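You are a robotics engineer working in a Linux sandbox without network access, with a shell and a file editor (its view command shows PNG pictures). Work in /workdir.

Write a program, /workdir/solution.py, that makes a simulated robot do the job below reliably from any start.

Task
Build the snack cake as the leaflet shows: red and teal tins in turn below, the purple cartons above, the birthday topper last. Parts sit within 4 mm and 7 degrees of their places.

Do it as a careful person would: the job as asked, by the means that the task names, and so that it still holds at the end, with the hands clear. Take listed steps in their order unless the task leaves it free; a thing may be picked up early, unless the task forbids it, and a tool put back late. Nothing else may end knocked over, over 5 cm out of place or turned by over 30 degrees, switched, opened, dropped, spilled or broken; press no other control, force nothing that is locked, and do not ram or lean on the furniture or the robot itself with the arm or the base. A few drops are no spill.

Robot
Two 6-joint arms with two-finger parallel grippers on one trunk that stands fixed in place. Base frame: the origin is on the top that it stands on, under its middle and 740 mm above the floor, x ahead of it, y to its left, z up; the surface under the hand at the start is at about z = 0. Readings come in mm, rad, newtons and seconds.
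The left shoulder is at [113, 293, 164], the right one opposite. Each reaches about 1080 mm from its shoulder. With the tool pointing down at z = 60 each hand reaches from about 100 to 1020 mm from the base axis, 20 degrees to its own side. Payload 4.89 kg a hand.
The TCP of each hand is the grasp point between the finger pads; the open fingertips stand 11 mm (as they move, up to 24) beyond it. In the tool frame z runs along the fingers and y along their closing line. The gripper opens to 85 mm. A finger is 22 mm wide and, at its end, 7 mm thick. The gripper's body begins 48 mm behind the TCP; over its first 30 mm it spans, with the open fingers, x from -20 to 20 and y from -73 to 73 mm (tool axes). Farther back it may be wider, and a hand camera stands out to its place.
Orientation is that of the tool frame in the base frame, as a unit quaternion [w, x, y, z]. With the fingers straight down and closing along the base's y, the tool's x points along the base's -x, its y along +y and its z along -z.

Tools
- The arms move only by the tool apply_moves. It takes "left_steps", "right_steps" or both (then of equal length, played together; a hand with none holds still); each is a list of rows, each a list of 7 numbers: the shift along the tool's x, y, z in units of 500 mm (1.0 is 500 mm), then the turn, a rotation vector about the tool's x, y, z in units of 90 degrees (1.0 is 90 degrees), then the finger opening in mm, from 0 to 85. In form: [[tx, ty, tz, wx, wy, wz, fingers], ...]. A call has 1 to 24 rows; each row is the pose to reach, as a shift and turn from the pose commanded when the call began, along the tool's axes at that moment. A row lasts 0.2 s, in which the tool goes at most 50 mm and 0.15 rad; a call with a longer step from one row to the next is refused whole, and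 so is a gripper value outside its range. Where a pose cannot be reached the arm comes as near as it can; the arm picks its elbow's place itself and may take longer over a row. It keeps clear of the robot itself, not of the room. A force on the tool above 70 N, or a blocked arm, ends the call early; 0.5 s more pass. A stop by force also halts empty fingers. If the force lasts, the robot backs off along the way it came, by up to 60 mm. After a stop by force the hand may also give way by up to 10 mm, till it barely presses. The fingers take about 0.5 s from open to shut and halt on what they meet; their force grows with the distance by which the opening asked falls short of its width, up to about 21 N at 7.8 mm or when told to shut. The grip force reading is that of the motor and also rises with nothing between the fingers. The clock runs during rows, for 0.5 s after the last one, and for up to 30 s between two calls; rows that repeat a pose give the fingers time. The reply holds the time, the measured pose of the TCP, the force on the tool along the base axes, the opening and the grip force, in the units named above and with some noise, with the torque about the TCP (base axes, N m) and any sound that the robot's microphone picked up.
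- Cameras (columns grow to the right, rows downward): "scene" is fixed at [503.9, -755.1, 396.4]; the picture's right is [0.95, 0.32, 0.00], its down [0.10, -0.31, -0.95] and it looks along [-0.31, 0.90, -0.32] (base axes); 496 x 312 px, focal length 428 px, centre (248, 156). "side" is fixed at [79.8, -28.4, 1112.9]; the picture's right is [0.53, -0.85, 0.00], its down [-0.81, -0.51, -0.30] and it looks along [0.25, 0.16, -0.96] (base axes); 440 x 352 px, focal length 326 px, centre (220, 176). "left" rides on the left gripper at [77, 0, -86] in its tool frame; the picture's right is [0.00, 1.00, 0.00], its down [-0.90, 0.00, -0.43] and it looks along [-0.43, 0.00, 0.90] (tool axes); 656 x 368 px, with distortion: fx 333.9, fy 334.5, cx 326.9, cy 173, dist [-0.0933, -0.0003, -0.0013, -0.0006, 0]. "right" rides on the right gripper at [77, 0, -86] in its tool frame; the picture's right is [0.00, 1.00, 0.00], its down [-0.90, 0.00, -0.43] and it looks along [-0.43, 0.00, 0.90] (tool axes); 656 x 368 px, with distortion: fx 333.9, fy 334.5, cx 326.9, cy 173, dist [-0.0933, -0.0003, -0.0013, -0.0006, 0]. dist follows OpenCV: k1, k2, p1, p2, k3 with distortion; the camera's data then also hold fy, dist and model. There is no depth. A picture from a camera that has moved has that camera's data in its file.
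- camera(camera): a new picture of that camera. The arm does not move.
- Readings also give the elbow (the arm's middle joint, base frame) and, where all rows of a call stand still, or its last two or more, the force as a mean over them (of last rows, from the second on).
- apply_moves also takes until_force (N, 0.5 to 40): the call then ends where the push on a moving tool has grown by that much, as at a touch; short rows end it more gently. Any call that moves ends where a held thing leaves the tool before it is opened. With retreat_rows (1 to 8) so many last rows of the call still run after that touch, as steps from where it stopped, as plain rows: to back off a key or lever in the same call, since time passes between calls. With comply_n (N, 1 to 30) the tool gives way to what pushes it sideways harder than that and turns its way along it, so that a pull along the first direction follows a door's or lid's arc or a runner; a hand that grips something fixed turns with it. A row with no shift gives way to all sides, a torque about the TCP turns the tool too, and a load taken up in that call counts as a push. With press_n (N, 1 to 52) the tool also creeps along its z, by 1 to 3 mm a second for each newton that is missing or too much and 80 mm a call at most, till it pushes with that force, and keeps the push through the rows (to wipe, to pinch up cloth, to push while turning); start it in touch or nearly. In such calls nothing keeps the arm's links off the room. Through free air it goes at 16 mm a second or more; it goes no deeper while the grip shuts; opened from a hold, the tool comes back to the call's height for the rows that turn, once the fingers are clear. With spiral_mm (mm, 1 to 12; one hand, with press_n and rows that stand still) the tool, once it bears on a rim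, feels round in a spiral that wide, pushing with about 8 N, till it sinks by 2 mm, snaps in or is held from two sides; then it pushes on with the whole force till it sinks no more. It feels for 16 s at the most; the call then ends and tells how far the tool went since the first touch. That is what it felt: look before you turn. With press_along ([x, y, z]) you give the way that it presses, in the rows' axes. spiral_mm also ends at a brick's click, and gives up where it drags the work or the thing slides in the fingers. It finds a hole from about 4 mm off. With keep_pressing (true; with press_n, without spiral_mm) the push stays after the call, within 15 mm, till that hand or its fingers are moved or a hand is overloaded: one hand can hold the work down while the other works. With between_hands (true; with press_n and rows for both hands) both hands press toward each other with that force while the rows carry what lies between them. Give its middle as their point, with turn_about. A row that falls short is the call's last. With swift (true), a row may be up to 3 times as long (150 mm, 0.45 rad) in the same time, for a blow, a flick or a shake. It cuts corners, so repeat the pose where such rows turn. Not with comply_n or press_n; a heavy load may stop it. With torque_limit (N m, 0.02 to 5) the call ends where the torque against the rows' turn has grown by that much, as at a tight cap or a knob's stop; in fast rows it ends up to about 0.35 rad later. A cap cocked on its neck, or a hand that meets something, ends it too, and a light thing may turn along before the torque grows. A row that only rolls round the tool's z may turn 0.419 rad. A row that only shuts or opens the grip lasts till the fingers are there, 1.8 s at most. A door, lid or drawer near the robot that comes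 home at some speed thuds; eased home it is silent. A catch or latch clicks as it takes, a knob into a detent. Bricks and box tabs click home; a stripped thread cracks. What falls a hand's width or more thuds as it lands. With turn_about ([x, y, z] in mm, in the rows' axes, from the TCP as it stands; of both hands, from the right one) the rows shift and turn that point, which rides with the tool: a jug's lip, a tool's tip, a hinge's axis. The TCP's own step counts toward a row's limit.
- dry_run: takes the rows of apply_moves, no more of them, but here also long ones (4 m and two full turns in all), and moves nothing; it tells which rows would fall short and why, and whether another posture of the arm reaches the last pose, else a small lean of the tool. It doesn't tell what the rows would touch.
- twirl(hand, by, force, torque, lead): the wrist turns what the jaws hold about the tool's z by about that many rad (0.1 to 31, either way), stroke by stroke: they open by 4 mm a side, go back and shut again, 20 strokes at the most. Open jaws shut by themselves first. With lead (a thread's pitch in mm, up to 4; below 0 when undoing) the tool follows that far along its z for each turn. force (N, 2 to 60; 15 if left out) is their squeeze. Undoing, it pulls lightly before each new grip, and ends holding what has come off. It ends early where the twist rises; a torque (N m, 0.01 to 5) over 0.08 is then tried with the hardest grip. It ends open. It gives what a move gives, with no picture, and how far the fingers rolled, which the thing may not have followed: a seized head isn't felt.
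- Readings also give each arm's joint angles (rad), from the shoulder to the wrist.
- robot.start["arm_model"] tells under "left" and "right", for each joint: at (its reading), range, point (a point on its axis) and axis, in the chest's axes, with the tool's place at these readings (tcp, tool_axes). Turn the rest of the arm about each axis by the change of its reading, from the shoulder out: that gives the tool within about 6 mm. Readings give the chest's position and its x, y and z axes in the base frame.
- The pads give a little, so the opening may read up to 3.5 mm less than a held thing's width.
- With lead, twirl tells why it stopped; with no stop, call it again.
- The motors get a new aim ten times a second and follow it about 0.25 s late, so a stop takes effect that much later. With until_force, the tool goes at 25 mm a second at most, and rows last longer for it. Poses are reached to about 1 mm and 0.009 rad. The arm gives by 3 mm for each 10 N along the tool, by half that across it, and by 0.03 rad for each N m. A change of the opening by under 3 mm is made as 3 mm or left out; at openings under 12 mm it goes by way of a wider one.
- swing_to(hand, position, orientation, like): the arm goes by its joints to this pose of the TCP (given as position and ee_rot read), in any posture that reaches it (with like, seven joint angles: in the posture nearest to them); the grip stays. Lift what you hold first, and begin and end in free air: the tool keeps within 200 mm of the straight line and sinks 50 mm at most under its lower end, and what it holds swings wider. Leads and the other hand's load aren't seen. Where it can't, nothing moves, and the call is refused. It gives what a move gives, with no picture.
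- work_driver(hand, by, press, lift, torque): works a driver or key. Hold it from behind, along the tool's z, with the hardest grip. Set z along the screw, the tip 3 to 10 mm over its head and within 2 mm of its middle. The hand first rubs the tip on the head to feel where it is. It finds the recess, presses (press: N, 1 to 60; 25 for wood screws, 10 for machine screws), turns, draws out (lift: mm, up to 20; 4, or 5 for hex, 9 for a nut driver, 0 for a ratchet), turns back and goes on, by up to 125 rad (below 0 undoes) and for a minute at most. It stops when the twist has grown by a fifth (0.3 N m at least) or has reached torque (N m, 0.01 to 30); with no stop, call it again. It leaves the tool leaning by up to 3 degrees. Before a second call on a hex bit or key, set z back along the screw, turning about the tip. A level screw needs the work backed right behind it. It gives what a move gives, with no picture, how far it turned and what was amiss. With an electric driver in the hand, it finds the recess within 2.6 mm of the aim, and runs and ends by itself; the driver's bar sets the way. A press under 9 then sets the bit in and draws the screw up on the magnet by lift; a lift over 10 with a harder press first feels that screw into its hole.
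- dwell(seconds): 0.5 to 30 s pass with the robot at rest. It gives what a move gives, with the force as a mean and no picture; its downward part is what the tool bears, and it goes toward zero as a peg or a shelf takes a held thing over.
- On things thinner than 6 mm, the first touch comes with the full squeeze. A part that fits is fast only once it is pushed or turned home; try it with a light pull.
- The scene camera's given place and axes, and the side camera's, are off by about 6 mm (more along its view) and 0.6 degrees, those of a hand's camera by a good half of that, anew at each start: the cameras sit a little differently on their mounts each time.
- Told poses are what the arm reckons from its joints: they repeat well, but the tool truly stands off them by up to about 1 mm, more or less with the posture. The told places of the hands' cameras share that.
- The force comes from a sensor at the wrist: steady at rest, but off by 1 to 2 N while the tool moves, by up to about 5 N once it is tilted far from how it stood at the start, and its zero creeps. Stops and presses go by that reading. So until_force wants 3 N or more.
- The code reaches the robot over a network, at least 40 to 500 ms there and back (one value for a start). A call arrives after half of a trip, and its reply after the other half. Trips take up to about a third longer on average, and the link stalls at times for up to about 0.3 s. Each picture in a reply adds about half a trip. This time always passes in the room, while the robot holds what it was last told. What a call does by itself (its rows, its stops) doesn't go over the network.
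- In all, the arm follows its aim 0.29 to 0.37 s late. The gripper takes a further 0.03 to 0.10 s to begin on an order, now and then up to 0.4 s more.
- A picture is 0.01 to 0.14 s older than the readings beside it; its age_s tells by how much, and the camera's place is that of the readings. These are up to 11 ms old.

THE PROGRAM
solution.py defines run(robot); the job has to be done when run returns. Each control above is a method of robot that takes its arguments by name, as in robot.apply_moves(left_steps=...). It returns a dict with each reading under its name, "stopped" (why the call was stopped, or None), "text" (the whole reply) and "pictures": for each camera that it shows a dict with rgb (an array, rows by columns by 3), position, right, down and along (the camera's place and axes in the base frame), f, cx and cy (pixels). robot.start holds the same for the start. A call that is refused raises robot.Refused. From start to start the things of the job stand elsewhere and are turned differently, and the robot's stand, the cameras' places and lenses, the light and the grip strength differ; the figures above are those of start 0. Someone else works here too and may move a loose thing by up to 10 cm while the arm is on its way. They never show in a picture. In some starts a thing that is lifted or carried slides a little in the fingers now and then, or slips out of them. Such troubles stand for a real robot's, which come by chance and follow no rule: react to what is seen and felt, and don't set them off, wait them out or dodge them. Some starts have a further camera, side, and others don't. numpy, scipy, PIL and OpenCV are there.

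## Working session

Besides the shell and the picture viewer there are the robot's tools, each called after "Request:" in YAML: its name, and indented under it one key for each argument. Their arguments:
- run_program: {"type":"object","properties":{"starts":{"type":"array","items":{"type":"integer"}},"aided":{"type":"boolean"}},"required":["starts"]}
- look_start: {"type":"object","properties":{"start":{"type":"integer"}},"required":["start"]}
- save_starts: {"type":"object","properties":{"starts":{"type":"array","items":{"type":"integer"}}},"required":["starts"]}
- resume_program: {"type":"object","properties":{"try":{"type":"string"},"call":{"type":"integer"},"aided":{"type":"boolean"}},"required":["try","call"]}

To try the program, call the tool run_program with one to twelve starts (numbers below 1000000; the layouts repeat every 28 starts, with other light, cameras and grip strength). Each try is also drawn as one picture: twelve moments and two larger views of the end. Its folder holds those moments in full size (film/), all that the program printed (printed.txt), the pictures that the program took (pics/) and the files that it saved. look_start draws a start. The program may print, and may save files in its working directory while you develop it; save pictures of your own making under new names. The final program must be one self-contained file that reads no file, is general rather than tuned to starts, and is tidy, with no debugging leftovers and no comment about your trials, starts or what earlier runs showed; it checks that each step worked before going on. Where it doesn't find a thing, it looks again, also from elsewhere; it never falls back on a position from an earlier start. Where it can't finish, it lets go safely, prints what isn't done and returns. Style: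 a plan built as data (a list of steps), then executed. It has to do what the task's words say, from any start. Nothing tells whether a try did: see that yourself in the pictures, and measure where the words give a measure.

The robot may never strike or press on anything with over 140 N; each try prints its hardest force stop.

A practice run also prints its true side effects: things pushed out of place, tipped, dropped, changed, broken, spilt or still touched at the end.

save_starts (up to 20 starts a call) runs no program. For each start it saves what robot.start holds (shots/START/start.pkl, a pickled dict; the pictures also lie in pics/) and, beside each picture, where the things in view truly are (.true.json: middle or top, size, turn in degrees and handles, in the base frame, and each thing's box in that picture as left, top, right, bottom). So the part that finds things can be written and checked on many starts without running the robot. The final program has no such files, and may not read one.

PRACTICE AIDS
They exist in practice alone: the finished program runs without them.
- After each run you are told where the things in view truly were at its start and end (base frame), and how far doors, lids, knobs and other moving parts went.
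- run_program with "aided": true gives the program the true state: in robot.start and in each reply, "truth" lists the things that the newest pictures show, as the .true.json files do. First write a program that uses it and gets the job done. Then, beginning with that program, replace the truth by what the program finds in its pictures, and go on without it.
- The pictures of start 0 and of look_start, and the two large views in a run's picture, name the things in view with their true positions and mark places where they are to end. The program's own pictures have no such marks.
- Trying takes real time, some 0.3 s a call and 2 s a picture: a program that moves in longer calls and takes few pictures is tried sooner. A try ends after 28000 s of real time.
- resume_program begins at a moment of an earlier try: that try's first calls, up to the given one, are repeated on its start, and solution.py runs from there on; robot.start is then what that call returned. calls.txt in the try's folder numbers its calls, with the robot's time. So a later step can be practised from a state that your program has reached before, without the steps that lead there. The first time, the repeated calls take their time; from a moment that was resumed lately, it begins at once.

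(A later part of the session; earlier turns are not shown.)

```bash
cd /workdir && cat src/50_arm.py
```

```text
# ---------------------------------------------------------------- moving the arms

ROOM_FROM, ROOM_TO = np.array([-480, -720, -99]), np.array([672, 1100, 690])
TRAVEL_ROOM, SNUG_ROOM, NO_POSTURE = 14.0, 2.0, -999.0
LIMB_ROOM, SELF_ROOM = np.array([2.0, 4, 10, 10]), 12.0
FIRM_SQUEEZE, SPARE_OPENING = 8.0, 14.0
FELT, RECOGNISED = 0.45, 0.27
CARRYING_PACE = 24.0
JOINT_WEIGHTS = np.array([50, 40, 30, 20, 20, 8])
AIM_GRAIN = np.array([0.6, 0.6, 0.6, 0.005, 0.005, 0.005])


class Trouble(Exception):
    """Something did not go as it should; the message says what."""


def nearest(solids, centres, radii, cap=40.0):
    """Distance, up to cap, of spheres (n, m, 3) with radii (m) from the nearest solid."""
    points, radii = centres.reshape(-1, 3), np.tile(radii, len(centres))
    gaps = np.full(len(points), cap, float)
    for solid in solids:
        extent = abs(solid.frame[:3, :3]) @ solid.half + cap
        near = np.flatnonzero(abs(points[:, 2] - solid.frame[2, 3]) < extent[2] + radii)
        near = near[(abs(points[near, :2] - solid.frame[:2, 3]) - extent[:2]).max(1) < radii[near]]
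        gaps[near] = np.minimum(gaps[near], solid.distance(points[near]) - radii[near])
    return gaps.reshape(centres.shape[:2])


def passable(margins, room):
    """How many postures in a row can be passed; a margin that begins too small has to grow."""
    needed = np.minimum((room, room, 0, 0), margins[:1] - 1 + np.arange(len(margins))[:, None])
    blocked = ((margins < needed) | (margins == NO_POSTURE)).any(1)
    return blocked.argmax() if blocked.any() else len(margins)


def stretch(start, goal):
    """Close-set postures on the joints' straight way from start to goal."""
    return np.linspace(start, goal, int(abs(goal - start) @ JOINT_WEIGHTS) + 2)


def rod(a, b, radius):
    x, y, z = b - a
    turn = Rotation.from_euler("ZY", (math.atan2(y, x), math.atan2(math.hypot(x, y), z)))
    return drum(2 * radius, -radius, norm(b - a) + radius, at=pose(a, turn.as_matrix()))


class Arm:
    """One arm with its hand and camera. While it carries load, grip is the load's pose in it."""

    def __init__(self, cell, side):
        self.cell, self.side = cell, side
        self.linkage = Linkage(cell.reading["arm_model"][side], cell.reading["chest position"])
        self.camera, self.misses = Camera(), []
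        self.aim, self.opening, self.span = self.pose, WIDE_OPEN, WIDE_OPEN
        self.load = self.grip = self.portrait = None
        self.tracked = False

    def read(self, name):
        return np.array(self.cell.reading[f"{self.side}_{name}"], float)

    @property
    def pose(self):
        turn = Rotation.from_quat(np.roll(self.read("ee_rot"), -1))
        return pose(self.read("position"), turn.as_matrix())

    @property
    def joints(self):
        return np.delete(self.read("joint angles"), 2)

    @property
    def gap(self):
        return float(np.clip(self.read("finger_gap"), 0, WIDE_OPEN))

    @property
    def other(self):
        return next(arm for arm in self.cell.arms if arm.side != self.side)

    def solids(self, q):
        tools, rods = self.linkage.layout(q)
        return ([rod(*ends, radius + SELF_ROOM) for ends, radius in zip(rods[0], ROD_RADII)]
                + [box(190, 180, -150, 35, at=tools[0] @ pose((20, 0, 0)))])

    def beads(self, q, gap, cargo=None):
        """Centres (n, m, 3), radii and limbs of spheres that cover the arm, its hand and cargo."""
        tools, rods = self.linkage.layout(q)
        centres, radii, limb = rod_beads(rods)
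        hand = hand_beads(gap)
        if cargo is not None:
            hand = np.vstack([hand, np.c_[cargo, np.zeros(len(cargo))]])
        placed = hand[:, :3] @ tools[:, :3, :3].transpose(0, 2, 1) + tools[:, None, :3, 3]
        return np.hstack([centres, placed]), np.r_[radii, hand[:, 3]], np.r_[limb, [HAND] * len(hand)]

    def margins(self, q, gap=None, cargo=None, ignore=None, alone=False, floor=0.0):
        """For each posture, four measures of room.

        They are: from the hand with its cargo points to the things, and to the floor; what the
        links have to spare from the things, and the whole arm from the robot and the walls.
        With alone, the other arm is taken to have made way.
        """
        result, real = np.full((len(q), 4), NO_POSTURE), ~np.isnan(q).any(1)
        if not real.any():
            return result
        rods = self.linkage.layout(q[real])[1]
        centres, radii, limb = self.beads(q[real], self.span if gap is None else gap, cargo)
        gaps = nearest(self.cell.obstacles(ignore, self.load), centres, radii)
        heights, hand = centres[..., 2] - radii, limb == HAND
        links = np.minimum(gaps, heights)[:, ~hand] - LIMB_ROOM[limb[~hand]]
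        spare = [np.minimum(centres - ROOM_FROM, ROOM_TO - centres).min(2) - radii]
        other = self.other.linkage.foot + ([] if alone else self.other.solids(self.other.joints))
        for body, far in ((self.cell.fixtures + other, limb >= UPPER), (self.linkage.foot, limb >= WRIST)):
            spare.append(nearest(body, centres[:, far], radii[far]) - SELF_ROOM)
        for k in np.flatnonzero(ROD_LIMBS < WRIST):
            far = limb >= max(ROD_LIMBS[k] + 2, WRIST)
            apart = rod_distance(centres[:, far], rods[:, k, 0], rods[:, k, 1])
            spare.append(apart - radii[far] - ROD_RADII[k] - SELF_ROOM)
        result[real] = np.c_[gaps[:, hand].min(1), heights[:, hand].min(1) - floor,
                             links.min(1), np.hstack(spare).min(1)]
        return result

    def room(self, q, *details, **named):
        """The hand's room in each posture; negative where the rest of the arm has none."""
        hand, rest = self.margins(q, *details, **named).reshape(-1, 2, 2).min(2).T
        return np.where(rest < 0, rest, hand)

    def cargo(self):
        if self.load is None:
            return None
        return carried(self.grip, np.vstack([s.skin() for s in self.load.kind.hull]))

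    def travel_room(self, q):
        """The room for travelling, which is done above anything that may stand on the table."""
        return self.room(q, cargo=self.cargo(), floor=self.cell.clutter_height())

    def advance(self, start, goal):
        """The postures on the joints' straight way from start to goal, as far as it is free."""
        q = stretch(start, goal)
        margins = self.margins(q, cargo=self.cargo(), floor=self.cell.clutter_height())
        margins[np.isnan(self.linkage.joints(self.linkage.layout(q)[0])).any(1)] = NO_POSTURE
        return q[:passable(margins, TRAVEL_ROOM)]

    def joins(self, start, goal):
        way = self.advance(start, goal)
        return len(way) > 0 and np.allclose(way[-1], goal)

    def detour(self, starts, goals):
        """Postures that lead from one of starts to one of goals, by two growing random trees."""
        rng, trees = np.random.default_rng(0), ([[q] for q in starts], [[q] for q in goals])

        def grow(tree, target):
            path = min(tree, key=lambda p: abs(p[-1] - target) @ JOINT_WEIGHTS)
            way = self.advance(path[-1], target)
            if len(way) > 1:
                tree.append(path + [way[-1] if np.allclose(way[-1], target) else way[len(way) // 2]])
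                return tree[-1]
            return path

        for k in range(300):
            target = starts[-1] + rng.random(6) * (goals[-1] - starts[-1]) + rng.normal(0, 0.4, 6)
            one = grow(trees[k % 2], target)
            two = grow(trees[1 - k % 2], one[-1])
            if np.allclose(one[-1], two[-1]):
                path = (one + two[-2::-1])[::-1 if k % 2 else 1]
                for index in range(len(path) - 2, 0, -1):
                    if self.joins(path[index - 1], path[index + 1]):
                        del path[index]
                return path
        raise Trouble(f"the {self.side} arm has no free way")

    def exits(self, start, cramped=False):
        """Postures on a straight way up from a pose, from which the hand can travel.

        With cramped, if there are none, the highest one in which it is free of the things.
        """
        out, highest = (start[:3, 3] - self.linkage.shoulder) * (1, 1, 0), np.zeros((0, 6))
        for way in (UP, -start[:3, 2], UP + 0.25 * out / norm(out), UP + 0.6 * out / norm(out)):
            q = self.linkage.joints([shifted(start, far * way) for far in range(0, 330, 10)])
            q = q[:passable(self.margins(q, cargo=None if way is UP else self.cargo()), SNUG_ROOM)]
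            free = q[self.travel_room(q) >= TRAVEL_ROOM]
            if len(free):
                return free
            if cramped and not len(highest):
                highest = q[self.margins(q, cargo=self.cargo())[:, 0] >= SNUG_ROOM][-1:]
        return highest

    def shut_pans(self, things):
        """The turns of the shoulder at which it would brush one of the things."""
        q = np.tile(self.joints, (120, 1))
        q[:, 0] = np.linspace(*self.linkage.limits[0], len(q))
        centres, radii, limb = rod_beads(self.linkage.layout(q)[1])
        solids, low = [solid for thing in things for solid in thing.solids("hull")], limb == SHOULDER
        return q[nearest(solids, centres[:, low], radii[low]).min(1) < LIMB_ROOM[SHOULDER], 0]

    def free_pans(self):
        """The range through which the shoulder can turn."""
        shut, now = self.shut_pans(self.cell.things), self.joints[0]
        return max(shut[shut < now - 0.06], default=-9), min(shut[shut > now + 0.06], default=9)

    def route(self, start, goal):
        """Legs between two poses: straight out, across by the joints, and straight in."""
        starts, goals = self.exits(start, True), self.exits(goal)
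        if not (len(starts) and len(goals)) or self.room(self.linkage.joints(goal))[0] < -1:
            raise Trouble(f"the {self.side} arm can't reach")
        heights = [self.linkage.layout(q)[0][:, 2, 3] for q in (starts, goals)]
        for height in (0, max(heights[0][0], heights[1][0]), 220, 270, 320, 360):
            path = [q[abs(z - height).argmin()] for q, z in zip((starts, goals), heights)]
            if self.joins(*path):
                break
        else:
            path = self.detour(starts[::3], goals[::3])
        legs = [list(self.linkage.layout(stretch(a, b))[0]) for a, b in zip(path, path[1:])]
        return [between(start, legs[0][0]), *legs, between(legs[-1][-1], goal)]

    def rows(self, poses, opening):
        steps = np.array([change(pose(), inverse(self.aim) @ T) for T in poses])
        for before, turn in zip(steps[:, 3:], steps[1:, 3:]):
            other_way = turn * (1 - 2 * np.pi / max(norm(turn), 1e-6))
            if norm(other_way - before) < norm(turn - before):
                turn[:] = other_way
        rows = np.c_[steps[:, :3] / 500, steps[:, 3:] / (np.pi / 2), [max(opening, 0)] * len(steps)]
        return {self.side + "_steps": rows.tolist()}

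    def rehearse(self, legs, opening):
        """Whether the robot's own check lets the arm pass along the legs."""
        poses = [leg[len(leg) * k // 3 - 1] for leg in legs if len(leg) > 2 for k in (1, 2, 3)]
        try:
            verdict = self.cell.robot.dry_run(**self.rows(poses[:24], opening))["text"]
        except self.cell.robot.Refused:
            log("noway refused")
            return True
        if "fall short" in verdict: log("noway dry", len(poses), verdict[:200])
        return "fall short" not in verdict

    def play(self, poses, **options):
        """Runs one row for each pose; returns why the call was stopped, if it was."""
        try:
            self.cell.reading = self.cell.robot.apply_moves(**self.rows(poses, self.opening), **options)
        except self.cell.robot.Refused as refusal:
            raise Trouble(f"a move was refused: {refusal}") from refusal
        stopped = self.cell.reading["stopped"]
        self.aim = self.pose if stopped or "press_n" in options else poses[-1]
        return stopped

    def follow(self, legs, pace=42.0, **options):
        """Goes along legs of close-set poses, coming to rest at the end of each.

        Returns whether it got to the end; only with until_force it may stop before.
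        """
        rows, last, pace = [], self.aim, min(pace, CARRYING_PACE) if self.load else pace
        for leg in legs:
            if len(leg) < 2 or abs(change(leg[0], leg[-1]) * (1, 1, 1, 99, 99, 99)).max() < 0.01:
                continue
            for here, ahead in zip(leg, leg[1:]):
                step = change(last, ahead)
                if norm(step[:3]) > pace or norm(step[3:]) > min(pace / 80, 0.14):
                    rows, last = rows + [here], here
            rows, last = rows + [leg[-1]] * 3, leg[-1]
        for k in range(0, len(rows), 21):
            stopped = self.play(rows[k:k + 21], **options)
            if stopped and "until_force" in options:
                log("  stop", k, stopped[:90])
                return False
            if stopped:
                raise Trouble(f"the {self.side} arm was stopped: {stopped}")
        off = change(self.pose, self.aim)
        self.aim = nudged(self.pose, np.clip(off, -AIM_GRAIN, AIM_GRAIN))
        if norm(off[:3]) > 4 or norm(off[3:]) > 0.04:
            self.misses.append(last)
            raise Trouble(f"the {self.side} arm fell short")
        return True

    def go(self, goal):
        self.follow(self.route(self.aim, goal))

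    def open_among(self, poses):
        return np.reshape(poses, (-1, 4, 4))[self.travel_room(self.linkage.joints(poses)) >= TRAVEL_ROOM]

    def go_to_any(self, goals):
        """Goes to the first of the poses that is free and has a free way, if there is one."""
        for goal in self.open_among(goals)[:4]:
            try:
                legs = self.route(self.aim, goal)
            except Trouble:
                continue
            return self.follow(legs)
        return False

    def perches(self):
        """Postures to wait in, with the hand high above the table."""
        low, high = np.clip(self.free_pans(), -2.3, 1.2)
        return np.array([(pan, lift, bend, lift + bend, np.pi / 2, 0)
                         for pan in np.linspace(low + 0.08, high - 0.08, 11)
                         for lift, bend in ((0, 1.65), (-0.3, 1.9), (-0.55, 2.05))])

    def retire(self):
        """Goes to the nearest perch that is well away from all things."""
        q = self.perches()
        q = q[self.travel_room(q) > 2 * TRAVEL_ROOM]
        self.go_to_any(self.linkage.layout(q[np.argsort(abs(q - self.joints) @ JOINT_WEIGHTS)])[0])

    def make_way(self, poses):
        """Goes aside from where the other arm will be at these tool poses, if it can."""
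        busy = self.other.linkage.joints(poses)
        busy = busy[~np.isnan(busy).any(1)]
        passing = (busy + np.vstack([self.other.joints, busy])[:-1]) / 2
        centres, radii, _ = self.other.beads(np.vstack([busy, passing]), WIDE_OPEN)
        q = self.perches()
        q = np.vstack([self.joints, q[self.travel_room(q) >= TRAVEL_ROOM]])
        apart = np.array([nearest(self.solids(posture), centres, radii, 110) for posture in q])
        cost = norm(110 - apart.min(1), axis=1) + abs(q - q[0]) @ JOINT_WEIGHTS
        cost[apart[:, :len(busy)].min((1, 2), initial=99) < SELF_ROOM] = np.inf
        better = np.argsort(cost)[:(cost < cost[0]).sum()]
        return self.go_to_any(self.linkage.layout(q)[0][better]) or cost[0] < np.inf

    def glide(self, goals, pace=25.0, **options):
        """Goes straight from each pose to the next."""
        legs = [between(a, b, min(8.0, pace / 3)) for a, b in zip([self.aim, *goals], goals)]
        return self.follow(legs, pace, **options)

    def withdraw(self):
        """Lifts the hand from among the things."""
        for q in self.exits(self.aim, True)[:1]:
            self.glide(self.linkage.layout(q)[0], 42)

    def fingers(self, opening):
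        self.opening = opening
        self.play([self.aim] * 2)
        self.span = self.gap

    def close_on(self, width, light):
        """Grips, and tells whether it holds a thing that wide.

        With light, a force, it feels its way to that. It asks for no opening that lies a whole
        millimetre under the one at which the fingers would halt, as they then drive on.
        """
        opening = width - (1 if light else FIRM_SQUEEZE)
        self.fingers(opening)
        for attempt in range(10 * bool(light)):
            force = self.read("grasp_force")
            log("  touch", width - opening, self.gap, force)
            if force > light * (1 - attempt / 14):
                break
            opening = min(opening, self.gap - (0.8 if force < FELT else 0.3))
            self.fingers(width + 4)
            self.fingers(opening)
        log("  gap", self.gap, self.read("grasp_force"))
        return self.holds() and abs(self.gap + 1 - width) < 4.5

    def holds(self):
        return self.read("grasp_force") > FELT and self.gap > max(self.span - 2.5, 2)

    def let_go(self):
        self.load = None
        self.fingers(min(self.gap + SPARE_OPENING, WIDE_OPEN))

    def outlook(self):
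        """A view with nothing but the fingers in it, to judge where to look from."""
        picture = self.cell.robot.start["pictures"][self.side]
        return View(picture, self.camera, self.gap, np.zeros((0, 4)))

    def look(self):
        """Takes a picture with this hand's camera, and measures in it how the load is held."""
        beads = []
        for arm in self.cell.arms:
            centres, radii, limb = arm.beads(arm.joints, arm.gap)
            beads.append(np.c_[centres[0], radii + 8][(limb < HAND) | (arm is not self)])
        picture = self.cell.robot.camera(camera=self.side)["pictures"][self.side]
        view = View(picture, self.camera, self.gap, np.vstack(beads))
        self.cell.views.append(view)
        if len(self.camera.table) < 9000:
            self.camera.balance(view, (view.free > 0) & ~covered(view, self.cell.things))
        if self.load:
            grip, score = self.portrait.match(view, self.grip, self.cell.besides(self.load))
            log("  load", score, change(self.grip, grip), self.read("grasp_force"))
            self.tracked = score > RECOGNISED and self.holds()
            self.grip = grip if self.tracked else self.grip
            self.load.pose = view.tool @ self.grip
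        return view
```

```bash
cd /workdir && cat src/70_cell.py
```

```text
# ---------------------------------------------------------------- looking at the table

STAND = Kind("mast foot", MAST_FOOT, MAST_FOOT, None, 360)
FAR_SIDE = box(240, 1700, 0, 285, at=pose((580, 200, 0)))
CLUTTER_HEIGHT, PAN_DRIFT = 102.0, 0.08


class Cell:
    """The robot, and what it knows of the things on the table.

    lost lists the things that have to be found: their kind, and where they last were if known.
    views holds all pictures so far; those from fresh on show the table as it is now.
    """

    def __init__(self, robot, kinds):
        self.robot, self.reading = robot, robot.start
        self.things, self.lost = [Thing(STAND, pose())], [Thing(kind, None) for kind in kinds]
        self.fixtures = [MAST] + [drum(100, -50, 50, at=pose(picture["position"]))
                                  for name, picture in robot.start["pictures"].items()
                                  if name not in ("left", "right")]
        self.arms = [Arm(self, side) for side in ("left", "right")]
        self.random, self.views, self.fresh = np.random.default_rng(0), [], 0

    def all(self, kind):
        return [thing for thing in self.things if thing.kind is kind]

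    def besides(self, thing):
        return [other for other in self.things if other is not thing]

    def nearest_arm(self, point):
        return min(self.arms, key=lambda arm: norm(arm.linkage.shoulder - point))

    def clutter_height(self):
        """How high a thing may stand where none is known to be."""
        tops = [solid.skin(50)[:, 2].max() for thing in self.lost if thing.pose is not None
                and thing.kind is not LEAFLET for solid in thing.solids("hull")]
        return max([CLUTTER_HEIGHT, *tops])

    def obstacles(self, *ignored):
        """The solids to keep clear of; till the leaflet is found, all room that it might take up."""
        solids = [s for thing in self.things if thing not in ignored for s in thing.solids("hull")]
        return solids if self.all(LEAFLET) else solids + [FAR_SIDE]

    def lose(self, thing, witnesses=0):
        """Notes that a thing has to be found; witnesses counts the last views that missed it."""
        self.things = self.besides(thing)
        self.lost.append(thing)
        self.fresh = len(self.views) - witnesses

    def detect(self, views, fallen):
        """Finds lost things in the views, the large ones first; with fallen, in any pose."""
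        absent = []
        for thing in sorted(self.lost, key=lambda t: -t.kind.tell.half.max()):
            if thing.kind in absent:
                continue
            found = find(thing.kind, views, self.things, fallen)
            if not found and fallen and len(views) > 3 and thing.kind.holds and thing.pose is not None:
                found = find_astray(thing.kind, views[-5:], self.things, thing.pose[:3, 3])
            if not found or fallen and not self.confirm(found):
                absent.append(thing.kind)
                continue
            thing.pose, thing.astray = found.pose, found.astray
            self.lost.remove(thing)
            self.things.append(thing)
            if thing.kind is TOPPER and not (thing.fallen or thing.astray):
                self.things = [other for other in self.things if other.kind is not HOLDER]
                self.things.append(Thing(HOLDER, shifted(thing.pose, -TOPPER.foot * UP)))

    def confirm(self, thing):
        """Whether a closer look from another side shows a thing where it seemed to be."""
        if thing.kind is LEAFLET:
            return True
        self.things.append(thing)
        try:
            return any(self.measure(thing, self.close_up(thing)) for _ in range(2))
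        finally:
            self.things.remove(thing)

    def scout(self, merit):
        """Takes a picture from a posture near at hand; merit rates the views that they would give."""
        offers = []
        for arm in self.arms:
            low, high = np.clip(np.clip(arm.free_pans(), -1.6, 1.1),
                                *arm.linkage.limits[0] + (PAN_DRIFT, -PAN_DRIFT))
            q = self.random.uniform((low, -0.8, 1.2, -0.7, 1.05, -2.4), (high, 0.4, 2.3, 0.7, 2.1, 2.4), (500, 6))
            q[:, 3] += q[:, 1] + q[:, 2]
            outlook, own = arm.outlook(), []
            for goal in arm.open_among(arm.linkage.layout(q)[0])[:120]:
                travel = abs(arm.linkage.joints(goal)[0] - arm.joints) @ JOINT_WEIGHTS
                own.append((merit(outlook.imagined(goal)) / (1200 * bool(arm.load) + 400 + travel), arm, goal))
            offers += heapq.nlargest(6, own, key=lambda offer: offer[0])
        for _, arm, goal in sorted(offers, key=lambda offer: -offer[0]):
            try:
                legs = arm.route(arm.aim, goal)
            except Trouble:
                continue
            arm.follow(legs)
            return arm, arm.look()
        raise Trouble("there is no place to look from")

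    def scan(self, spots, interest):
        """Takes the picture that shows most of the interesting spots; lowers their interest."""
        arm, view = self.scout(lambda view: view.clarity(spots) @ interest)
        interest *= 1 - 0.7 * view.clarity(spots) - 0.2 * arm.outlook().imagined(view.tool).clarity(spots)

    def close_up(self, thing):
        """Takes a near picture of a thing, from another side than the last ones."""
        tell = thing.kind.tell.moved(thing.pose)
        middle, skin = tell.frame[:3, 3], tell.skin(40)

        def merit(view):
            aside = min(norm(np.cross(view.eye - middle, old.eye - middle)) / norm(old.eye - middle)
                        for old in self.views[-3:])
            clear = view.clarity(middle[None])[0]
            if clear > 0:
                clear *= 0.05 + in_sight(view.eye, skin, self.besides(thing)).mean()
            return clear * min(aside, 120) / norm(view.eye - middle) ** 2

        return self.scout(merit)[1]

    def survey(self):
        """The first look round. The shoulders stay put, as a thing may stand in their way."""
        spots = table_grid(25)
        hands = np.mean([arm.aim[:3, 3] for arm in self.arms], 0) * (0.5, 1, 0)
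        interest = np.exp(-(norm((spots - hands) * (1.5, 1, 0), axis=1) / 700) ** 2)
        limits = [arm.linkage.limits.copy() for arm in self.arms]
        try:
            for arm in self.arms:
                arm.linkage.limits[0] = arm.joints[0] + (-PAN_DRIFT - 0.02, PAN_DRIFT + 0.02)
            for count in (8, 3, 3):
                for _ in range(count):
                    self.scan(spots, interest)
                self.detect(self.views, False)
                if not self.lost:
                    break
        finally:
            for arm, saved in zip(self.arms, limits):
                arm.linkage.limits = saved

    def search(self):
        """Looks for the lost things, first where they last were and then all over the table."""
        spots, first = table_grid(25), self.fresh
        interest, sought = np.full(len(spots), 0.01), list(self.lost)
        for thing in self.lost:
            if thing.pose is not None:
                interest += 1 / (1 + (norm((spots - thing.pose[:3, 3])[:, :2], axis=1) / 130) ** 4)
        for count in (1, 1, 2, 3, 4, 4):
            for _ in range(count):
                self.scan(spots, interest)
                self.review(self.views[-1])
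            self.detect(self.views[first:][-8:], True)
            if not self.lost:
                break
        for thing in self.all(CARTON):
            if thing in sought and thing.fallen:
                self.orient(thing)
        if self.lost:
            raise Trouble("can't find the " + " or the ".join(thing.kind.name for thing in self.lost))

    def orient(self, carton):
        """Tells a fallen carton's top from its foot."""
        evidence = 0.0
        for _ in range(5):
            view = self.scout(lambda view: carton_face(view, carton)[1])[1]
            self.measure(carton, view)
            evidence += right_way_up(view, carton)
            log("  print", evidence, carton_face(view, carton)[1])
            if abs(evidence) > 0.12:
                break
        if evidence < 0:
            carton.pose = carton.pose @ pose(62 * UP, spin("y", 180))

    def measure(self, thing, view, slack=ON_TABLE, reach=14):
        """Sets a thing's pose right, if a view shows it well enough."""
        holders = [holder for holder in self.all(HOLDER) if thing.kind is TOPPER
                   and norm(holder.pose[:3, 3] - thing.pose[:3, 3]) < 10]
        trial = Thing(TOPPER_IN_HOLDER if holders else thing.kind, thing.pose)
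        scene = [other for other in self.besides(thing) if other not in holders]
        share, count = fit([trial], [view], scene, ASTRAY if thing.astray else slack, reach=reach)
        log("  see", thing.kind.name, (share, count), change(thing.pose, trial.pose))
        if share < 0.45 * min(reach / 10, 1) or count < 30:
            return False
        for holder in holders:
            holder.pose = shifted(trial.pose, -TOPPER.foot * UP)
        thing.pose = trial.pose
        return True

    def review(self, view, near=None):
        """Notes which parts have left their places; returns those near a point, measured anew."""
        measured = []
        for thing in list(self.things):
            if not thing.kind.holds or any(thing is arm.load for arm in self.arms):
                continue
            if near is not None and norm((thing.pose[:3, 3] - near)[:2]) < 150 and self.measure(thing, view):
                measured.append(thing)
            elif is_gone(thing, view, self.things):
                log("gone", thing.kind.name, thing.pose[:3, 3])
                self.lose(thing, 1)
        return measured

    def vantage(self, arm, thing, near):
        """A picture of a thing from a pose above near that shows much of it."""
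        offsets = itertools.product((0, -50, 50, 110), (0, -60, 60, -120, 120), (0, 40, 90, 130))
        ahead = spin("z", heading(near @ pose(turn=spin("z", 90))) - 90)
        goals, merits = arm.open_among([shifted(near, ahead @ by) for by in offsets]), []
        outlook = arm.outlook()
        for goal in goals:
            if arm.load:
                arm.load.pose = goal @ arm.grip
            points = outlook.imagined(goal).edges(thing, self.things)[0]
            merits.append(math.log(len(points) + 1) - norm(change(near, goal)[:3]) / 150)
        if not arm.go_to_any(goals[np.argsort(merits)[::-1]]):
            raise Trouble(f"the {arm.side} arm has no place to look from")
        return arm.look()

    def calibrate(self, arm):
        """Learns how a camera sits on its hand, by turning the hand over a large part."""
        large = [t for t in self.things if t.kind.tell in (BOARD.tell, MIDDLE_TIER.tell)]
        target = min(large, key=lambda t: abs(norm(t.pose[:3, 3] - arm.linkage.shoulder) - 520))
        x, y, _ = target.pose[:3, 3] - arm.linkage.shoulder
        above = target.pose[:3, 3] + 145 * UP
        goals = [pose(above + rise * UP, spin("z", math.degrees(math.atan2(y, x)) + turn) @ TOOL_DOWN)
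                 for turn, rise in ((0, 110), (-115, 0), (0, 0), (115, 0))]
        arm.other.make_way(goals)
        views = []
        for goal in goals:
            if arm.go_to_any([shifted(goal, rise * UP) for rise in (0, 40, 80)]):
                views.append(arm.look())
        views += [view for view in self.views if view.camera is arm.camera and view not in views][:4]
        for reach in (8, 5):
            score = fit(large + self.all(TOP_TIER), views, self.things, ON_TABLE / 2,
                        reach=reach, mount_slack=MOUNT_SLACK)
        log("mount", arm.side, len(views), score, np.round(change(pose(), arm.camera.mount) * (1, 1, 1, 1e3, 1e3, 1e3), 1))
```

```bash
cd /workdir && cat src/90_build.py; cat dev/x_aid.py dev/x_drop.py build.sh dev/sum.py
```

```text
# ---------------------------------------------------------------- building

GRIPPED = np.array([1, 1, 0.1, 0, 0, 0.05])
IN_SOCKET = np.array([0.8, 0.8, 0.5, 0.003, 0.003, 0.02])
IN_PLACE = np.array([0.7, 0.7, 0.5, 0.015, 0.015, 0.05])
CAKE_SLACK = np.array([3, 3, 1, 0, 0, 0.04])
TOUCH, SEATED, SIDE_REACH, MAX_SETBACKS = 6.0, 3.5, 0.6, 20


def is_seated(seat, at, step):
    """Whether a part at this pose sits in its socket."""
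    mouth = pose(step.depth * UP)
    x, y, z = change(seat @ mouth, at @ mouth)[:3]
    turn = wrapped(heading(inverse(seat) @ at), step.kind.period or 1)
    return math.hypot(x, y) < 4.5 and abs(z) < SEATED and lean(at) < 5.5 and abs(turn) < 6


class Builder:
    def __init__(self, robot, plan):
        self.cell = Cell(robot, [LEAFLET, BOARD] + [step.kind for step in plan])
        self.plan, self.board, self.cake = plan, Thing(BOARD, pose()), self.cell.lost[1]
        self.set_aside, self.doubted, self.prepared = [], [], False

    @property
    def parts(self):
        """What the cake is made of so far, in the board's frame."""
        return [self.board] + [step.part for step in self.plan if step.part]

    def base(self, step):
        return next(part for part in self.parts if part.kind is step.base)

    def seat(self, step):
        """Where a step's part belongs; as far as its play allows, square with the board."""
        base = self.base(step).pose
        return self.cake.pose @ base @ step.seat @ around(0, -np.clip(heading(base), -step.play, step.play))

    def prepare(self):
        cell = self.cell
        cell.survey()
        if cell.lost:
            cell.search()
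        for arm in cell.arms:
            cell.calibrate(arm)
        if self.cake.pose[1, 0] > 0:
            self.cake.pose = self.cake.pose @ pose(turn=spin("z", 180))
        self.prepared = True

    # -- choosing

    def first_workable(self, things, seat, rise):
        """The best grasp that brings one of the things to a seat, or None.

        A thing that a shoulder could get in the way of is preferred.
        """
        shoulder = self.cell.nearest_arm(self.cake.pose[:3, 3]).linkage.shoulder

        def rank(grasp):
            x, y, _ = (grasp.thing.pose[:3, 3] - shoulder) * np.sign(shoulder)
            return grasp.cost - 6 * max(math.atan2(y, x), 0)

        offers = heapq.merge(*(grasps(self.cell.arms, thing, seat) for thing in things), key=rank)
        return next((grasp for grasp in itertools.islice(offers, 16) if self.has_way(grasp, rise)), None)

    def has_way(self, grasp, rise):
        arm, thing = grasp.arm, grasp.thing
        taking, setting = thing.pose @ grasp.tool, grasp.seat @ grasp.tool
        upper = carried(grasp.seat, (thing.kind.holds[0][2] - 8) * UP[None])
        if not in_sight((setting @ CAMERA)[:3, 3], upper, [self.cake]).all():
            return False
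        if not arm.other.make_way([taking, shifted(taking, 110 * UP), shifted(setting, 110 * UP), setting]):
            log("noway", thing.kind.name, arm.side, 180 - lean(grasp.tool), "other")
            return False
        trial = copy.copy(arm)
        try:
            trial.span = grasp.width + SPARE_OPENING
            legs = trial.route(arm.aim, taking)
            trial.span = grasp.width
            trial.load, trial.grip = thing, inverse(grasp.tool)
            legs += trial.route(taking, shifted(setting, rise * UP))
        except Trouble as trouble:
            log("noway", thing.kind.name, arm.side, 180 - lean(grasp.tool), trouble)
            return False
        return arm.rehearse(legs, grasp.width + SPARE_OPENING)

    def free_spots(self, thing):
        """Upright poses on open table, out of the shoulders' way, for putting a thing aside."""
        cell, spots = self.cell, table_grid(30)
        room = nearest(cell.obstacles(thing), spots[:, None] + 20 * UP, np.zeros(1), 200)[:, 0]
        room -= thing.kind.tell.half[0]
        reach = np.array([norm(spots - arm.linkage.shoulder * (1, 1, 0), axis=1) for arm in cell.arms])
        known = [t.pose[1, 3] for t in cell.things + [thing] if t.kind.holds or t is self.cake]
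        usable = ((room > 25) & (reach.min(0) > 260) & (spots[:, 0] > 120) & (spots[:, 0] < 520)
                  & (spots[:, 1] > min(*known, -300)) & (spots[:, 1] < max(*known, 300)))
        merit = np.minimum(room, 80) - 0.2 * np.maximum(reach.max(0) - 650, 0) - 0.02 * reach.max(0)
        chosen = []
        for k in np.flatnonzero(usable)[np.argsort(-merit[usable])]:
            if all(norm(spots[k] - spot) > 90 for spot in [*chosen, thing.pose[:3, 3]]):
                chosen.append(spots[k])
        return [pose(spot) for spot in chosen[:4]]

    def hindrances(self, step):
        """Parts whose moving might open a way to do a step."""
        cell, wanted = self.cell, self.cell.all(step.kind)

        def feasible():
            return any(next(grasps(cell.arms, thing, self.seat(step)), None) for thing in wanted)

        hubs = [thing.pose[:3, 3] for thing in wanted] + [arm.linkage.shoulder for arm in cell.arms]
        others = [thing for thing in cell.things if thing.kind.holds and thing not in wanted]
        others.sort(key=lambda thing: norm(hubs - thing.pose[:3, 3], axis=1).min())
        for thing in () if feasible() else others:
            cell.things.remove(thing)
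            helps = feasible()
            cell.things.append(thing)
            if helps:
                yield thing
        yield from wanted

    def stranded(self):
        """Parts that a shoulder could not turn to any more, with the lower storey in its way."""
        if any(step.part for step in self.plan):
            return []
        storey = assembly([Thing(step.kind, step.seat) for step in self.plan if step.base is BOARD])
        arm = self.cell.nearest_arm(self.cake.pose[:3, 3])
        limit = max(arm.shut_pans([Thing(storey, self.cake.pose)]), default=-9) - SIDE_REACH
        return [thing for thing in self.cell.things if thing.kind.holds and thing.kind is not PILLAR
                and arm.linkage.facing(thing.pose[:3, 3]) < limit]

    def beds(self, thing, spots):
        """Poses on the spots in which a fallen thing could be laid, to be stood up from there."""
        for spot, rest, turn in itertools.product(spots[:2], thing.kind.rests, range(0, 360, 90)):
            bed = spot @ around(0, turn) @ rest
            if any(grasps(self.cell.arms, Thing(thing.kind, bed), spot)):
                yield bed

    def aside(self, things):
        """A grasp that puts one of the things on a free spot, upright if it can; or None."""
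        for thing in things:
            if thing.kind is TOPPER or self.set_aside.count(thing) > 3 * (thing.fallen or thing.astray):
                continue
            spots = self.free_spots(thing)
            for seat in itertools.chain(spots, self.beds(thing, spots) if thing.fallen else ()):
                grasp = self.first_workable([thing], seat, 25)
                if grasp:
                    return grasp
        return None

    def choose(self, steps):
        """A step and a grasp for it; failing that, no step and a grasp that puts a part aside."""
        upset = [thing for thing in self.cell.things if thing.fallen or thing.astray]
        grasp = self.aside(upset + self.stranded())
        if grasp:
            return None, grasp
        shoulder = self.cell.nearest_arm(self.cake.pose[:3, 3]).linkage.shoulder
        steps = sorted(steps, key=lambda step: -norm(self.seat(step)[:3, 3] - shoulder))
        for step in steps:
            grasp = self.first_workable(self.cell.all(step.kind), self.seat(step), step.depth + 8)
            if grasp:
                return step, grasp
        grasp = self.aside(self.hindrances(steps[0]))
        if grasp:
            return None, grasp
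        raise Trouble(f"no arm can bring the {steps[0].kind.name} to its place")

    # -- taking

    def reach_for(self, grasp):
        """Looks at a part from close by, and brings the open fingers round it."""
        arm, thing, cell = grasp.arm, grasp.thing, self.cell
        arm.withdraw()
        arm.fingers(grasp.width + SPARE_OPENING)
        view = cell.vantage(arm, thing, thing.pose @ grasp.tool @ pose(-70 * UP))
        if thing not in cell.review(view, thing.pose[:3, 3]) + cell.lost + self.doubted:
            self.doubted.append(thing)
            cell.lose(thing, 1)
        if cell.lost:
            raise Trouble("a part is not where it was")
        legs = arm.route(arm.aim, thing.pose @ grasp.tool)
        arm.follow(legs[:-1])
        if not arm.follow(legs[-1:], 12, until_force=6):
            self.back_off(grasp, "the hand met something on its way down")
        cell.review(arm.look(), thing.pose[:3, 3])
        if thing in cell.lost or norm(change(arm.aim, thing.pose @ grasp.tool)[:3]) > 4:
            raise Trouble("the part is not between the fingers")
        if norm(change(arm.aim, thing.pose @ grasp.tool)[:3]) > 0.5:
            arm.glide([shifted(arm.aim, arm.aim[:3, 1] * carried(inverse(arm.aim), (thing.pose @ grasp.tool)[:3, 3])[1])], 4)

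    def back_off(self, grasp, reason):
        """Gives up a grasp that failed; the part has to be found anew."""
        arm = grasp.arm
        arm.misses.append(grasp.thing.pose @ grasp.tool)
        arm.fingers(grasp.width + SPARE_OPENING)
        arm.withdraw()
        self.cell.lose(grasp.thing)
        raise Trouble(reason)

    def take(self, grasp):
        arm, thing, cell = grasp.arm, grasp.thing, self.cell
        self.reach_for(grasp)
        if not arm.close_on(grasp.width, thing.kind.soft):
            self.back_off(grasp, f"the fingers did not close on the {thing.kind.name}")
        view = arm.look()
        across = carried(inverse(view.tool), (thing.pose @ grasp.tool)[:3, 3])[1]
        thing.pose = shifted(thing.pose, -across * view.tool[:3, 1])
        cell.measure(thing, view, GRIPPED, reach=5)
        log("  gripped", thing.pose[:3, 3], heading(thing.pose))
        arm.load, arm.grip, thing.astray = thing, inverse(view.tool) @ thing.pose, False
        arm.portrait = Portrait(view, thing, cell.besides(thing))

    # -- setting down

    def check_cake(self, step, view):
        """Measures where the cake stands, and then the step's base on it."""
        cake, base, before = self.cake, self.base(step), self.cake.pose
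        share, count = fit([cake], [view], self.cell.things, CAKE_SLACK)
        log("  cake", (share, count), change(before, cake.pose))
        if count < 40 or share < 0.4:
            cake.pose = before
        if count > 100 and share < 0.25:
            self.cell.lose(cake)
            raise Trouble("the cake has been moved")
        if base.kind is not BOARD:
            rest = Thing(assembly([part for part in self.parts if part is not base]), cake.pose)
            trial = Thing(base.kind, cake.pose @ base.pose)
            scene = [rest] + [thing for thing in self.cell.things if thing is not cake]
            share, count = fit([trial], [view], scene, IN_SOCKET, reach=5)
            log("  base", (share, count), change(cake.pose @ base.pose, trial.pose))
            if count > 40 and share > 0.5:
                base.pose = inverse(cake.pose) @ trial.pose
                cake.kind = assembly(self.parts)

    def take_aim(self, arm, step, view):
        if not arm.tracked:
            raise Trouble(f"the {step.kind.name} has slipped")
        self.check_cake(step, view)

    def tipped_ways(self, arm, step, seat):
        """Tool poses that bring a tipped load into its seat; the roomiest ways first.

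        It dips its lowest corner into the socket, leans it on the wall and rights itself.
        """
        foot, rim, cargo = step.kind.hull[0], step.depth, arm.cargo()
        if foot.round:
            sides = [spin("z", angle)[:, 0] for angle in range(0, 360, 45)]
        else:
            sides = [np.array([x, y, 0]) for x in (-1, 1) for y in (-1, 1)]
        stages = ((-2.5, rim + 4.5, 1), (-2.5, rim - 1.5, 1), (1.3, rim - 2.5, 1), (1, rim - 4, 0), (0, -1.5, 0))
        ways = [[seat @ pose(side * (foot.half + out) + height * UP,
                             Rotation.from_rotvec(share * step.tip * np.cross(UP, side), True).as_matrix())
                 @ pose(-side * foot.half) @ inverse(arm.grip) for out, height, share in stages]
                for side in sides]
        top = cargo[carried(inverse(arm.grip), cargo)[:, 2] > 30]
        rooms = np.array([arm.room(arm.linkage.joints(way[:3]), cargo=top).min() for way in ways])
        return [ways[k] for k in np.argsort(-rooms)[:max((rooms > 1).sum(), 1)]]

    def lower(self, arm, step, seat, attempt):
        """Brings the load from just above its seat down into it."""
        if step.tip:
            ways = self.tipped_ways(arm, step, seat)
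            arm.glide(ways[attempt % len(ways)], 3, until_force=TOUCH)
            return
        seat = shifted(seat, (0, 0, 3, -3)[attempt] * arm.aim[:3, 0] * (1, 1, 0))
        way = [shifted(seat, height * UP) @ inverse(arm.grip) for height in (step.depth + 4, -2.5)]
        arm.glide(way, 3, until_force=TOUCH)
        if (arm.pose @ arm.grip)[2, 3] - seat[2, 3] > SEATED and arm.holds():
            down = [float(x) for x in arm.aim[:3, :3].T @ -UP]
            stopped = arm.play([arm.aim] * 3, press_n=TOUCH, spiral_mm=4, press_along=down)
            log("  spiral", change(seat, arm.pose @ arm.grip), stopped)

    def insert(self, step, grasp):
        arm, cell, thing = grasp.arm, self.cell, grasp.thing
        turn = around(0, heading(inverse(self.seat(step)) @ grasp.seat))
        if step.kind.period:
            turn = min(alike(step.kind), key=lambda t: abs(wrapped(heading(t) - heading(turn))))

        def tool(offset):
            return self.seat(step) @ turn @ offset @ inverse(arm.grip)

        def is_home():
            arm.look()
            log("  in", change(self.seat(step) @ turn, thing.pose), arm.read("force"))
            return arm.tracked and is_seated(self.seat(step), thing.pose, step)

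        for attempt in range(4):
            self.take_aim(arm, step, cell.vantage(arm, self.cake, tool(pose((step.depth + 18) * UP))))
            arm.go(tool(pose((step.depth + 8) * UP)))
            self.take_aim(arm, step, arm.look())
            self.lower(arm, step, self.seat(step) @ turn, attempt)
            if is_home():
                break
            foot = carried(inverse(self.seat(step)), thing.pose[:3, 3])
            if arm.tracked and foot[2] < step.depth - 3 and norm(foot[:2]) < 4:
                arm.glide([tool(pose(foot[2] * UP)), tool(pose(-1.5 * UP))], 3, until_force=TOUCH)
                if is_home():
                    break
            arm.glide([shifted(arm.aim, (step.depth + 12) * UP)], 8)
        else:
            raise Trouble(f"the {step.kind.name} does not go into its place")
        arm.let_go()
        cell.things.remove(thing)
        self.enter(step, self.seat(step))
        self.inspect(arm, step)

    def enter(self, step, at):
        """Notes that a step's part sits at this pose, or with None that it does not."""
        step.part = None if at is None else Thing(step.kind, inverse(self.cake.pose) @ at)
        self.cake.kind = assembly(self.parts)

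    def sits(self, step, view):
        """Whether a view leaves no doubt that a step's part is in its place."""
        rest = Thing(assembly([part for part in self.parts if part is not step.part]), self.cake.pose)
        trial = Thing(step.kind, self.cake.pose @ step.part.pose)
        share, count = fit([trial], [view], [rest, *self.cell.besides(self.cake)], IN_PLACE, reach=5)
        log("  placed", step.kind.name, (share, count), change(self.seat(step), trial.pose))
        return count < 30 or share > 0.35 and is_seated(self.seat(step), trial.pose, step)

    def inspect(self, arm, step):
        """Checks a part that was just let go, and the others of its stage."""
        doubtful = [other for other in self.plan if other.part and other.stage == step.stage]
        view = self.cell.vantage(arm, Thing(step.kind, self.seat(step)), arm.aim @ pose(-60 * UP))
        for suspect in [other for other in doubtful if not self.sits(other, view)]:
            part = Thing(suspect.kind, self.seat(suspect))
            if not any(self.sits(suspect, self.cell.close_up(part)) for _ in range(2)):
                self.cell.lose(part, 3)
                self.enter(suspect, None)
                raise Trouble(f"the {suspect.kind.name} did not stay in its place")

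    def put_down(self, arm, seat):
        """Sets the load on the table."""
        thing, cell = arm.load, self.cell
        arm.go(shifted(seat, 25 * UP) @ inverse(arm.grip))
        arm.look()
        arm.glide([shifted(seat, -2 * UP) @ inverse(arm.grip)], 4, until_force=4)
        arm.look()
        log("  down", change(seat, thing.pose))
        arm.let_go()
        thing.pose = seat
        cell.review(cell.vantage(arm, thing, arm.aim @ pose(-60 * UP)), seat[:3, 3])

    def feel(self, arm):
        """Notes if a load has fallen out of a hand, and opens fingers that have nothing to hold."""
        if arm.load and not arm.holds():
            arm.load.pose = arm.pose @ arm.grip
            self.cell.lose(arm.load)
            arm.let_go()
        elif not arm.load and arm.holds():
            arm.let_go()

    def unload(self, arm):
        """Sets a part that a hand still holds on the table: upright, or else as it is held."""
        held = pose(turn=(arm.pose @ arm.grip)[:3, :3])
        lowest = min(solid.moved(held).skin()[:, 2].min() for solid in arm.load.kind.hull)
        for rest in (around(0, heading(held)), shifted(held, -lowest * UP)):
            seats = [spot @ around(0, turn) @ rest
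                     for spot in self.free_spots(arm.load) for turn in (0, 45, -45, 90, -90, 180)]
            tools = [seat @ inverse(arm.grip) for seat in seats]
            costs = strain(arm, tools, arm.gap, None, arm.free_pans()) if seats else [np.inf]
            if min(costs) < np.inf:
                arm.other.make_way([tools[np.argmin(costs)]])
                return self.put_down(arm, seats[np.argmin(costs)])
        raise Trouble("there is no place to put the part down")

    # -- the whole job

    def open_steps(self):
        todo = [step for step in self.plan if not step.part]
        return [step for step in todo if step.stage == todo[0].stage]

    def recover(self):
        """After a setback: finds what is lost, frees the hands, and notes what fell into place."""
        for arm in self.cell.arms:
            self.feel(arm)
        if self.cell.lost:
            self.cell.search()
        for arm in self.cell.arms:
            if arm.load:
                self.unload(arm)
        for step in self.open_steps():
            for thing in self.cell.all(step.kind):
                if not step.part and is_seated(self.seat(step), thing.pose, step):
                    self.cell.things.remove(thing)
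                    self.enter(step, self.seat(step))

    def advance(self):
        """Does the next step, or what has to be done to make it possible."""
        cell = self.cell
        if not self.prepared:
            self.prepare()
        self.recover()
        if not self.open_steps():
            return True
        step, grasp = self.choose(self.open_steps())
        log("==", grasp.thing.kind.name, bool(step), grasp.arm.side, grasp.cost, 180 - lean(grasp.tool), cell.reading["clock"])
        self.take(grasp)
        if step:
            self.insert(step, grasp)
            self.set_aside.clear()
        else:
            self.put_down(grasp.arm, grasp.seat)
            self.set_aside.append(grasp.thing)
        return bool(step)

    def leave(self, arm):
        """Frees a hand and takes it clear of the work."""
        for _ in range(3):
            try:
                self.feel(arm)
                if arm.load:
                    self.unload(arm)
                return arm.retire()
            except Trouble as trouble:
                print(f"While leaving: {trouble}.")

    def build(self):
        setbacks = 0
        while self.open_steps() and setbacks < MAX_SETBACKS:
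            try:
                setbacks += not self.advance()
            except Trouble as trouble:
                log("TROUBLE", trouble)
                print(f"Setback: {trouble}.")
                setbacks += 1
        for arm in self.cell.arms:
            self.leave(arm)
        missing = [step.kind.name for step in self.plan if not step.part]
        print("Not in place: " + ", ".join(missing) + "." if missing else "The cake is built.")
        log("END", missing, self.cell.reading["clock"])


def run(robot):
    Builder(robot, make_plan()).build()
import pickle, traceback, time
np.set_printoptions(precision=2,suppress=True,linewidth=170)
def log(*a):
    def f(x):
        if isinstance(x,np.ndarray) and x.shape==(6,): return '['+' '.join('%.1f'%v for v in np.r_[x[:3],np.degrees(x[3:])])+']'
        if isinstance(x,tuple): return '/'.join(f(y) for y in x)
        return '%.2f'%x if isinstance(x,float) else str(x)
    LOG.append(' '.join(map(f,a)))
LOG=[];TRUTH={};VIEWS=[]
NAMES={'round cake board':BOARD,'square pillar':PILLAR,'red wafer roll tin':RED_TIN,'teal wafer roll tin':TEAL_TIN,'middle tier':MIDDLE_TIER,'plum drop carton':CARTON,'top tier':TOP_TIER,'birthday topper':TOPPER,'topper holder':HOLDER,'leaflet':LEAFLET}
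class Spy:
    def __init__(s,r): s.r=r;s.start=r.start;s.Refused=r.Refused;s.note(r.start)
    def note(s,x):
        for t in x.get('truth') or []:
            if not any(n==t['name'] and norm(np.subtract(c,t['centre']))<15 for n,c in TRUTH): TRUTH[t['name'],tuple(t['centre'])]=t
        return x
    def __getattr__(s,n): return lambda **k:s.note(getattr(s.r,n)(**k))
def _detect(self):
    for t in TRUTH.values():
        k=NAMES.get(t['name'])
        if k is None: continue
        T=pose((*t['centre'][:2],5 if k is TOPPER else 0),spin('z',t.get('yaw',0)))
        if k is LEAFLET: T=T@pose(turn=spin('z',90))@pose((-96.5,0,0))
        if k is BOARD and T[1,0]>0: T=T@pose(turn=spin('z',180))
        self.things.append(Thing(k,T))
    log('survey',len(TRUTH),self.reading['clock'])
    pickle.dump(list(TRUTH.values()),open('truth.pkl','wb'))
if 'detect' not in vars(Cell): Cell.detect=_detect
_look=Arm.look
def _look2(self):
    v=_look(self);VIEWS.append(dict(side=self.side,tools=[a.pose for a in self.cell.arms],told=v.told,rgb=v.rgb,free=np.packbits(v.free),focal=v.focal,centre=v.centre,dist=v.dist,mount=v.camera.mount,gain=v.camera.gain,things=[(t.kind.name,t.pose,t is self.load) for t in self.cell.things]));LOG.append(f'#{len(VIEWS)-1}');return v
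Arm.look=_look2
_run=run
def _alarm(*a): raise KeyboardInterrupt('watchdog')
def run(robot):
    import signal
    try: signal.signal(signal.SIGALRM,_alarm);signal.alarm(9000)
    except Exception as e: LOG.append('no watchdog '+str(e))
    try: _run(Spy(robot))
    except BaseException: LOG.append(traceback.format_exc()[-900:]);print(LOG[-1][-200:])
    finally:
        open('log.txt','w').write('\n'.join(LOG).replace('\n#',' #')+'\n');pickle.dump(VIEWS,open('views.pkl','wb'))
MAX_SETBACKS=7
_play=Arm.play;_take=Builder.take
DROP={'rows':None,'seen':[],'rng':None}
CHANCE={'pillar':.3,'red tin':.3,'teal tin':.3,'middle tier':.0,'carton':.5,'top tier':.3,'topper':0}
def _take2(self,grasp):
    _take(self,grasp);arm=grasp.arm
    if DROP['rng'] is None: DROP['rng']=np.random.default_rng(int(self.cell.views[0].rgb.sum()))
    r=DROP['rng'];DROP['rows']=None
    if grasp.thing not in DROP['seen'] and r.random()<CHANCE[grasp.thing.kind.name]:
        legs=arm.route(arm.aim,shifted(grasp.seat@grasp.tool,40*UP));n=sum(norm(change(a,b)[:3]) for l in legs for a,b in zip(l,l[1:]))/24+3*len(legs)
        DROP['rows']=int(r.uniform(2,n-3))
    DROP['seen'].append(grasp.thing)
def _play2(self,poses,**o):
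    k=DROP['rows']
    if k is None or not self.load or o: return _play(self,poses,**o)
    if k>=len(poses)-1: DROP['rows']=max(0,k-len(poses));return _play(self,poses,**o)
    DROP['rows']=None;poses=poses[:k+2];rows=self.rows(poses,self.opening)
    for row in rows[self.side+'_steps'][k:]: row[6]=self.gap+4
    self.opening=self.gap+4;self.cell.reading=self.cell.robot.apply_moves(**rows);self.aim=self.pose
    log('PROBE drop',self.load.kind.name,(self.pose@self.grip)[:3,3].round())
    return 'the held thing left the tool'
Arm.play=_play2;Builder.take=_take2;MAX_SETBACKS=16
#!/bin/bash
# usage: build.sh [extra dev file]; joins src/*.py (and the extra file) into solution.py
cd /workdir
python - "$@" <<'P'
import glob,sys
parts=[open(f).read().strip('\n') for f in sorted(glob.glob('src/[0-9]*.py'))+sys.argv[1:]]
open('solution.py','w').write('\n\n\n'.join(parts)+'\n')
P
python -m py_compile solution.py && wc -l solution.py
import sys,glob,re
for d in sorted(sum((glob.glob(f'/workdir/runs/{int(a):03d}_*') if a.isdigit() else ['/workdir/runs/'+a] for a in sys.argv[1:]),[])):
    try: L=open(d+'/log.txt').read().split('\n')
    except OSError: print(d,'no log');continue
    o=[d.split('/')[-1]]
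    for l in L:
        n=re.findall(r'#(\d+)',l);l=re.sub(r' ?#\d+','',l);w=l.split()
        if not w: continue
        if w[0]=='strength': o.append(l[9:])
        elif w[0]=='==': o.append(f"| {w[1][:3]}{w[2][:2] if w[1]=='top' else ''}{'' if w[-5]=='True' else '>'}{w[-4][0].upper()}{float(w[-2]):.0f}".replace('L0','L').replace('R0','R'))
        elif w[0]=='noway' and w[1] in('dry','refused'): o.append('(dry'+''.join(re.findall(r'short: row ([\d, ]+)',l))[:12].strip()+'/'+''.join(w[2:3])+')')
        elif w[0]=='TROUBLE': o.append('['+l[8:70]+f' @{last}]')
        elif w[0]=='in':
            v=[float(x) for x in re.search(r'\[(.*?)\]',l)[1].split()]
            if v[2]>2 or max(map(abs,v[3:5]))>3: o.append(f'miss({v[2]:.0f},{max(map(abs,v[3:5])):.0f}d@{last})')
        elif w[0]=='load':
            v=[float(x) for x in re.search(r'\[(.*?)\]',l)[1].split()]
            if float(w[1])<.4 or max(map(abs,v))>2.5: o.append(f'~{w[1]}({v[0]:.0f},{v[1]:.0f},{v[2]:.0f},{max(map(abs,v[3:])):.0f}d)')
        elif w[0] in('PROBE','gone','Traceback','END') or 'Error' in w[0]: o.append('\n'*(w[0]=='PROBE')+l[:150])
        if n: last=n[-1]
    print(*o)
```

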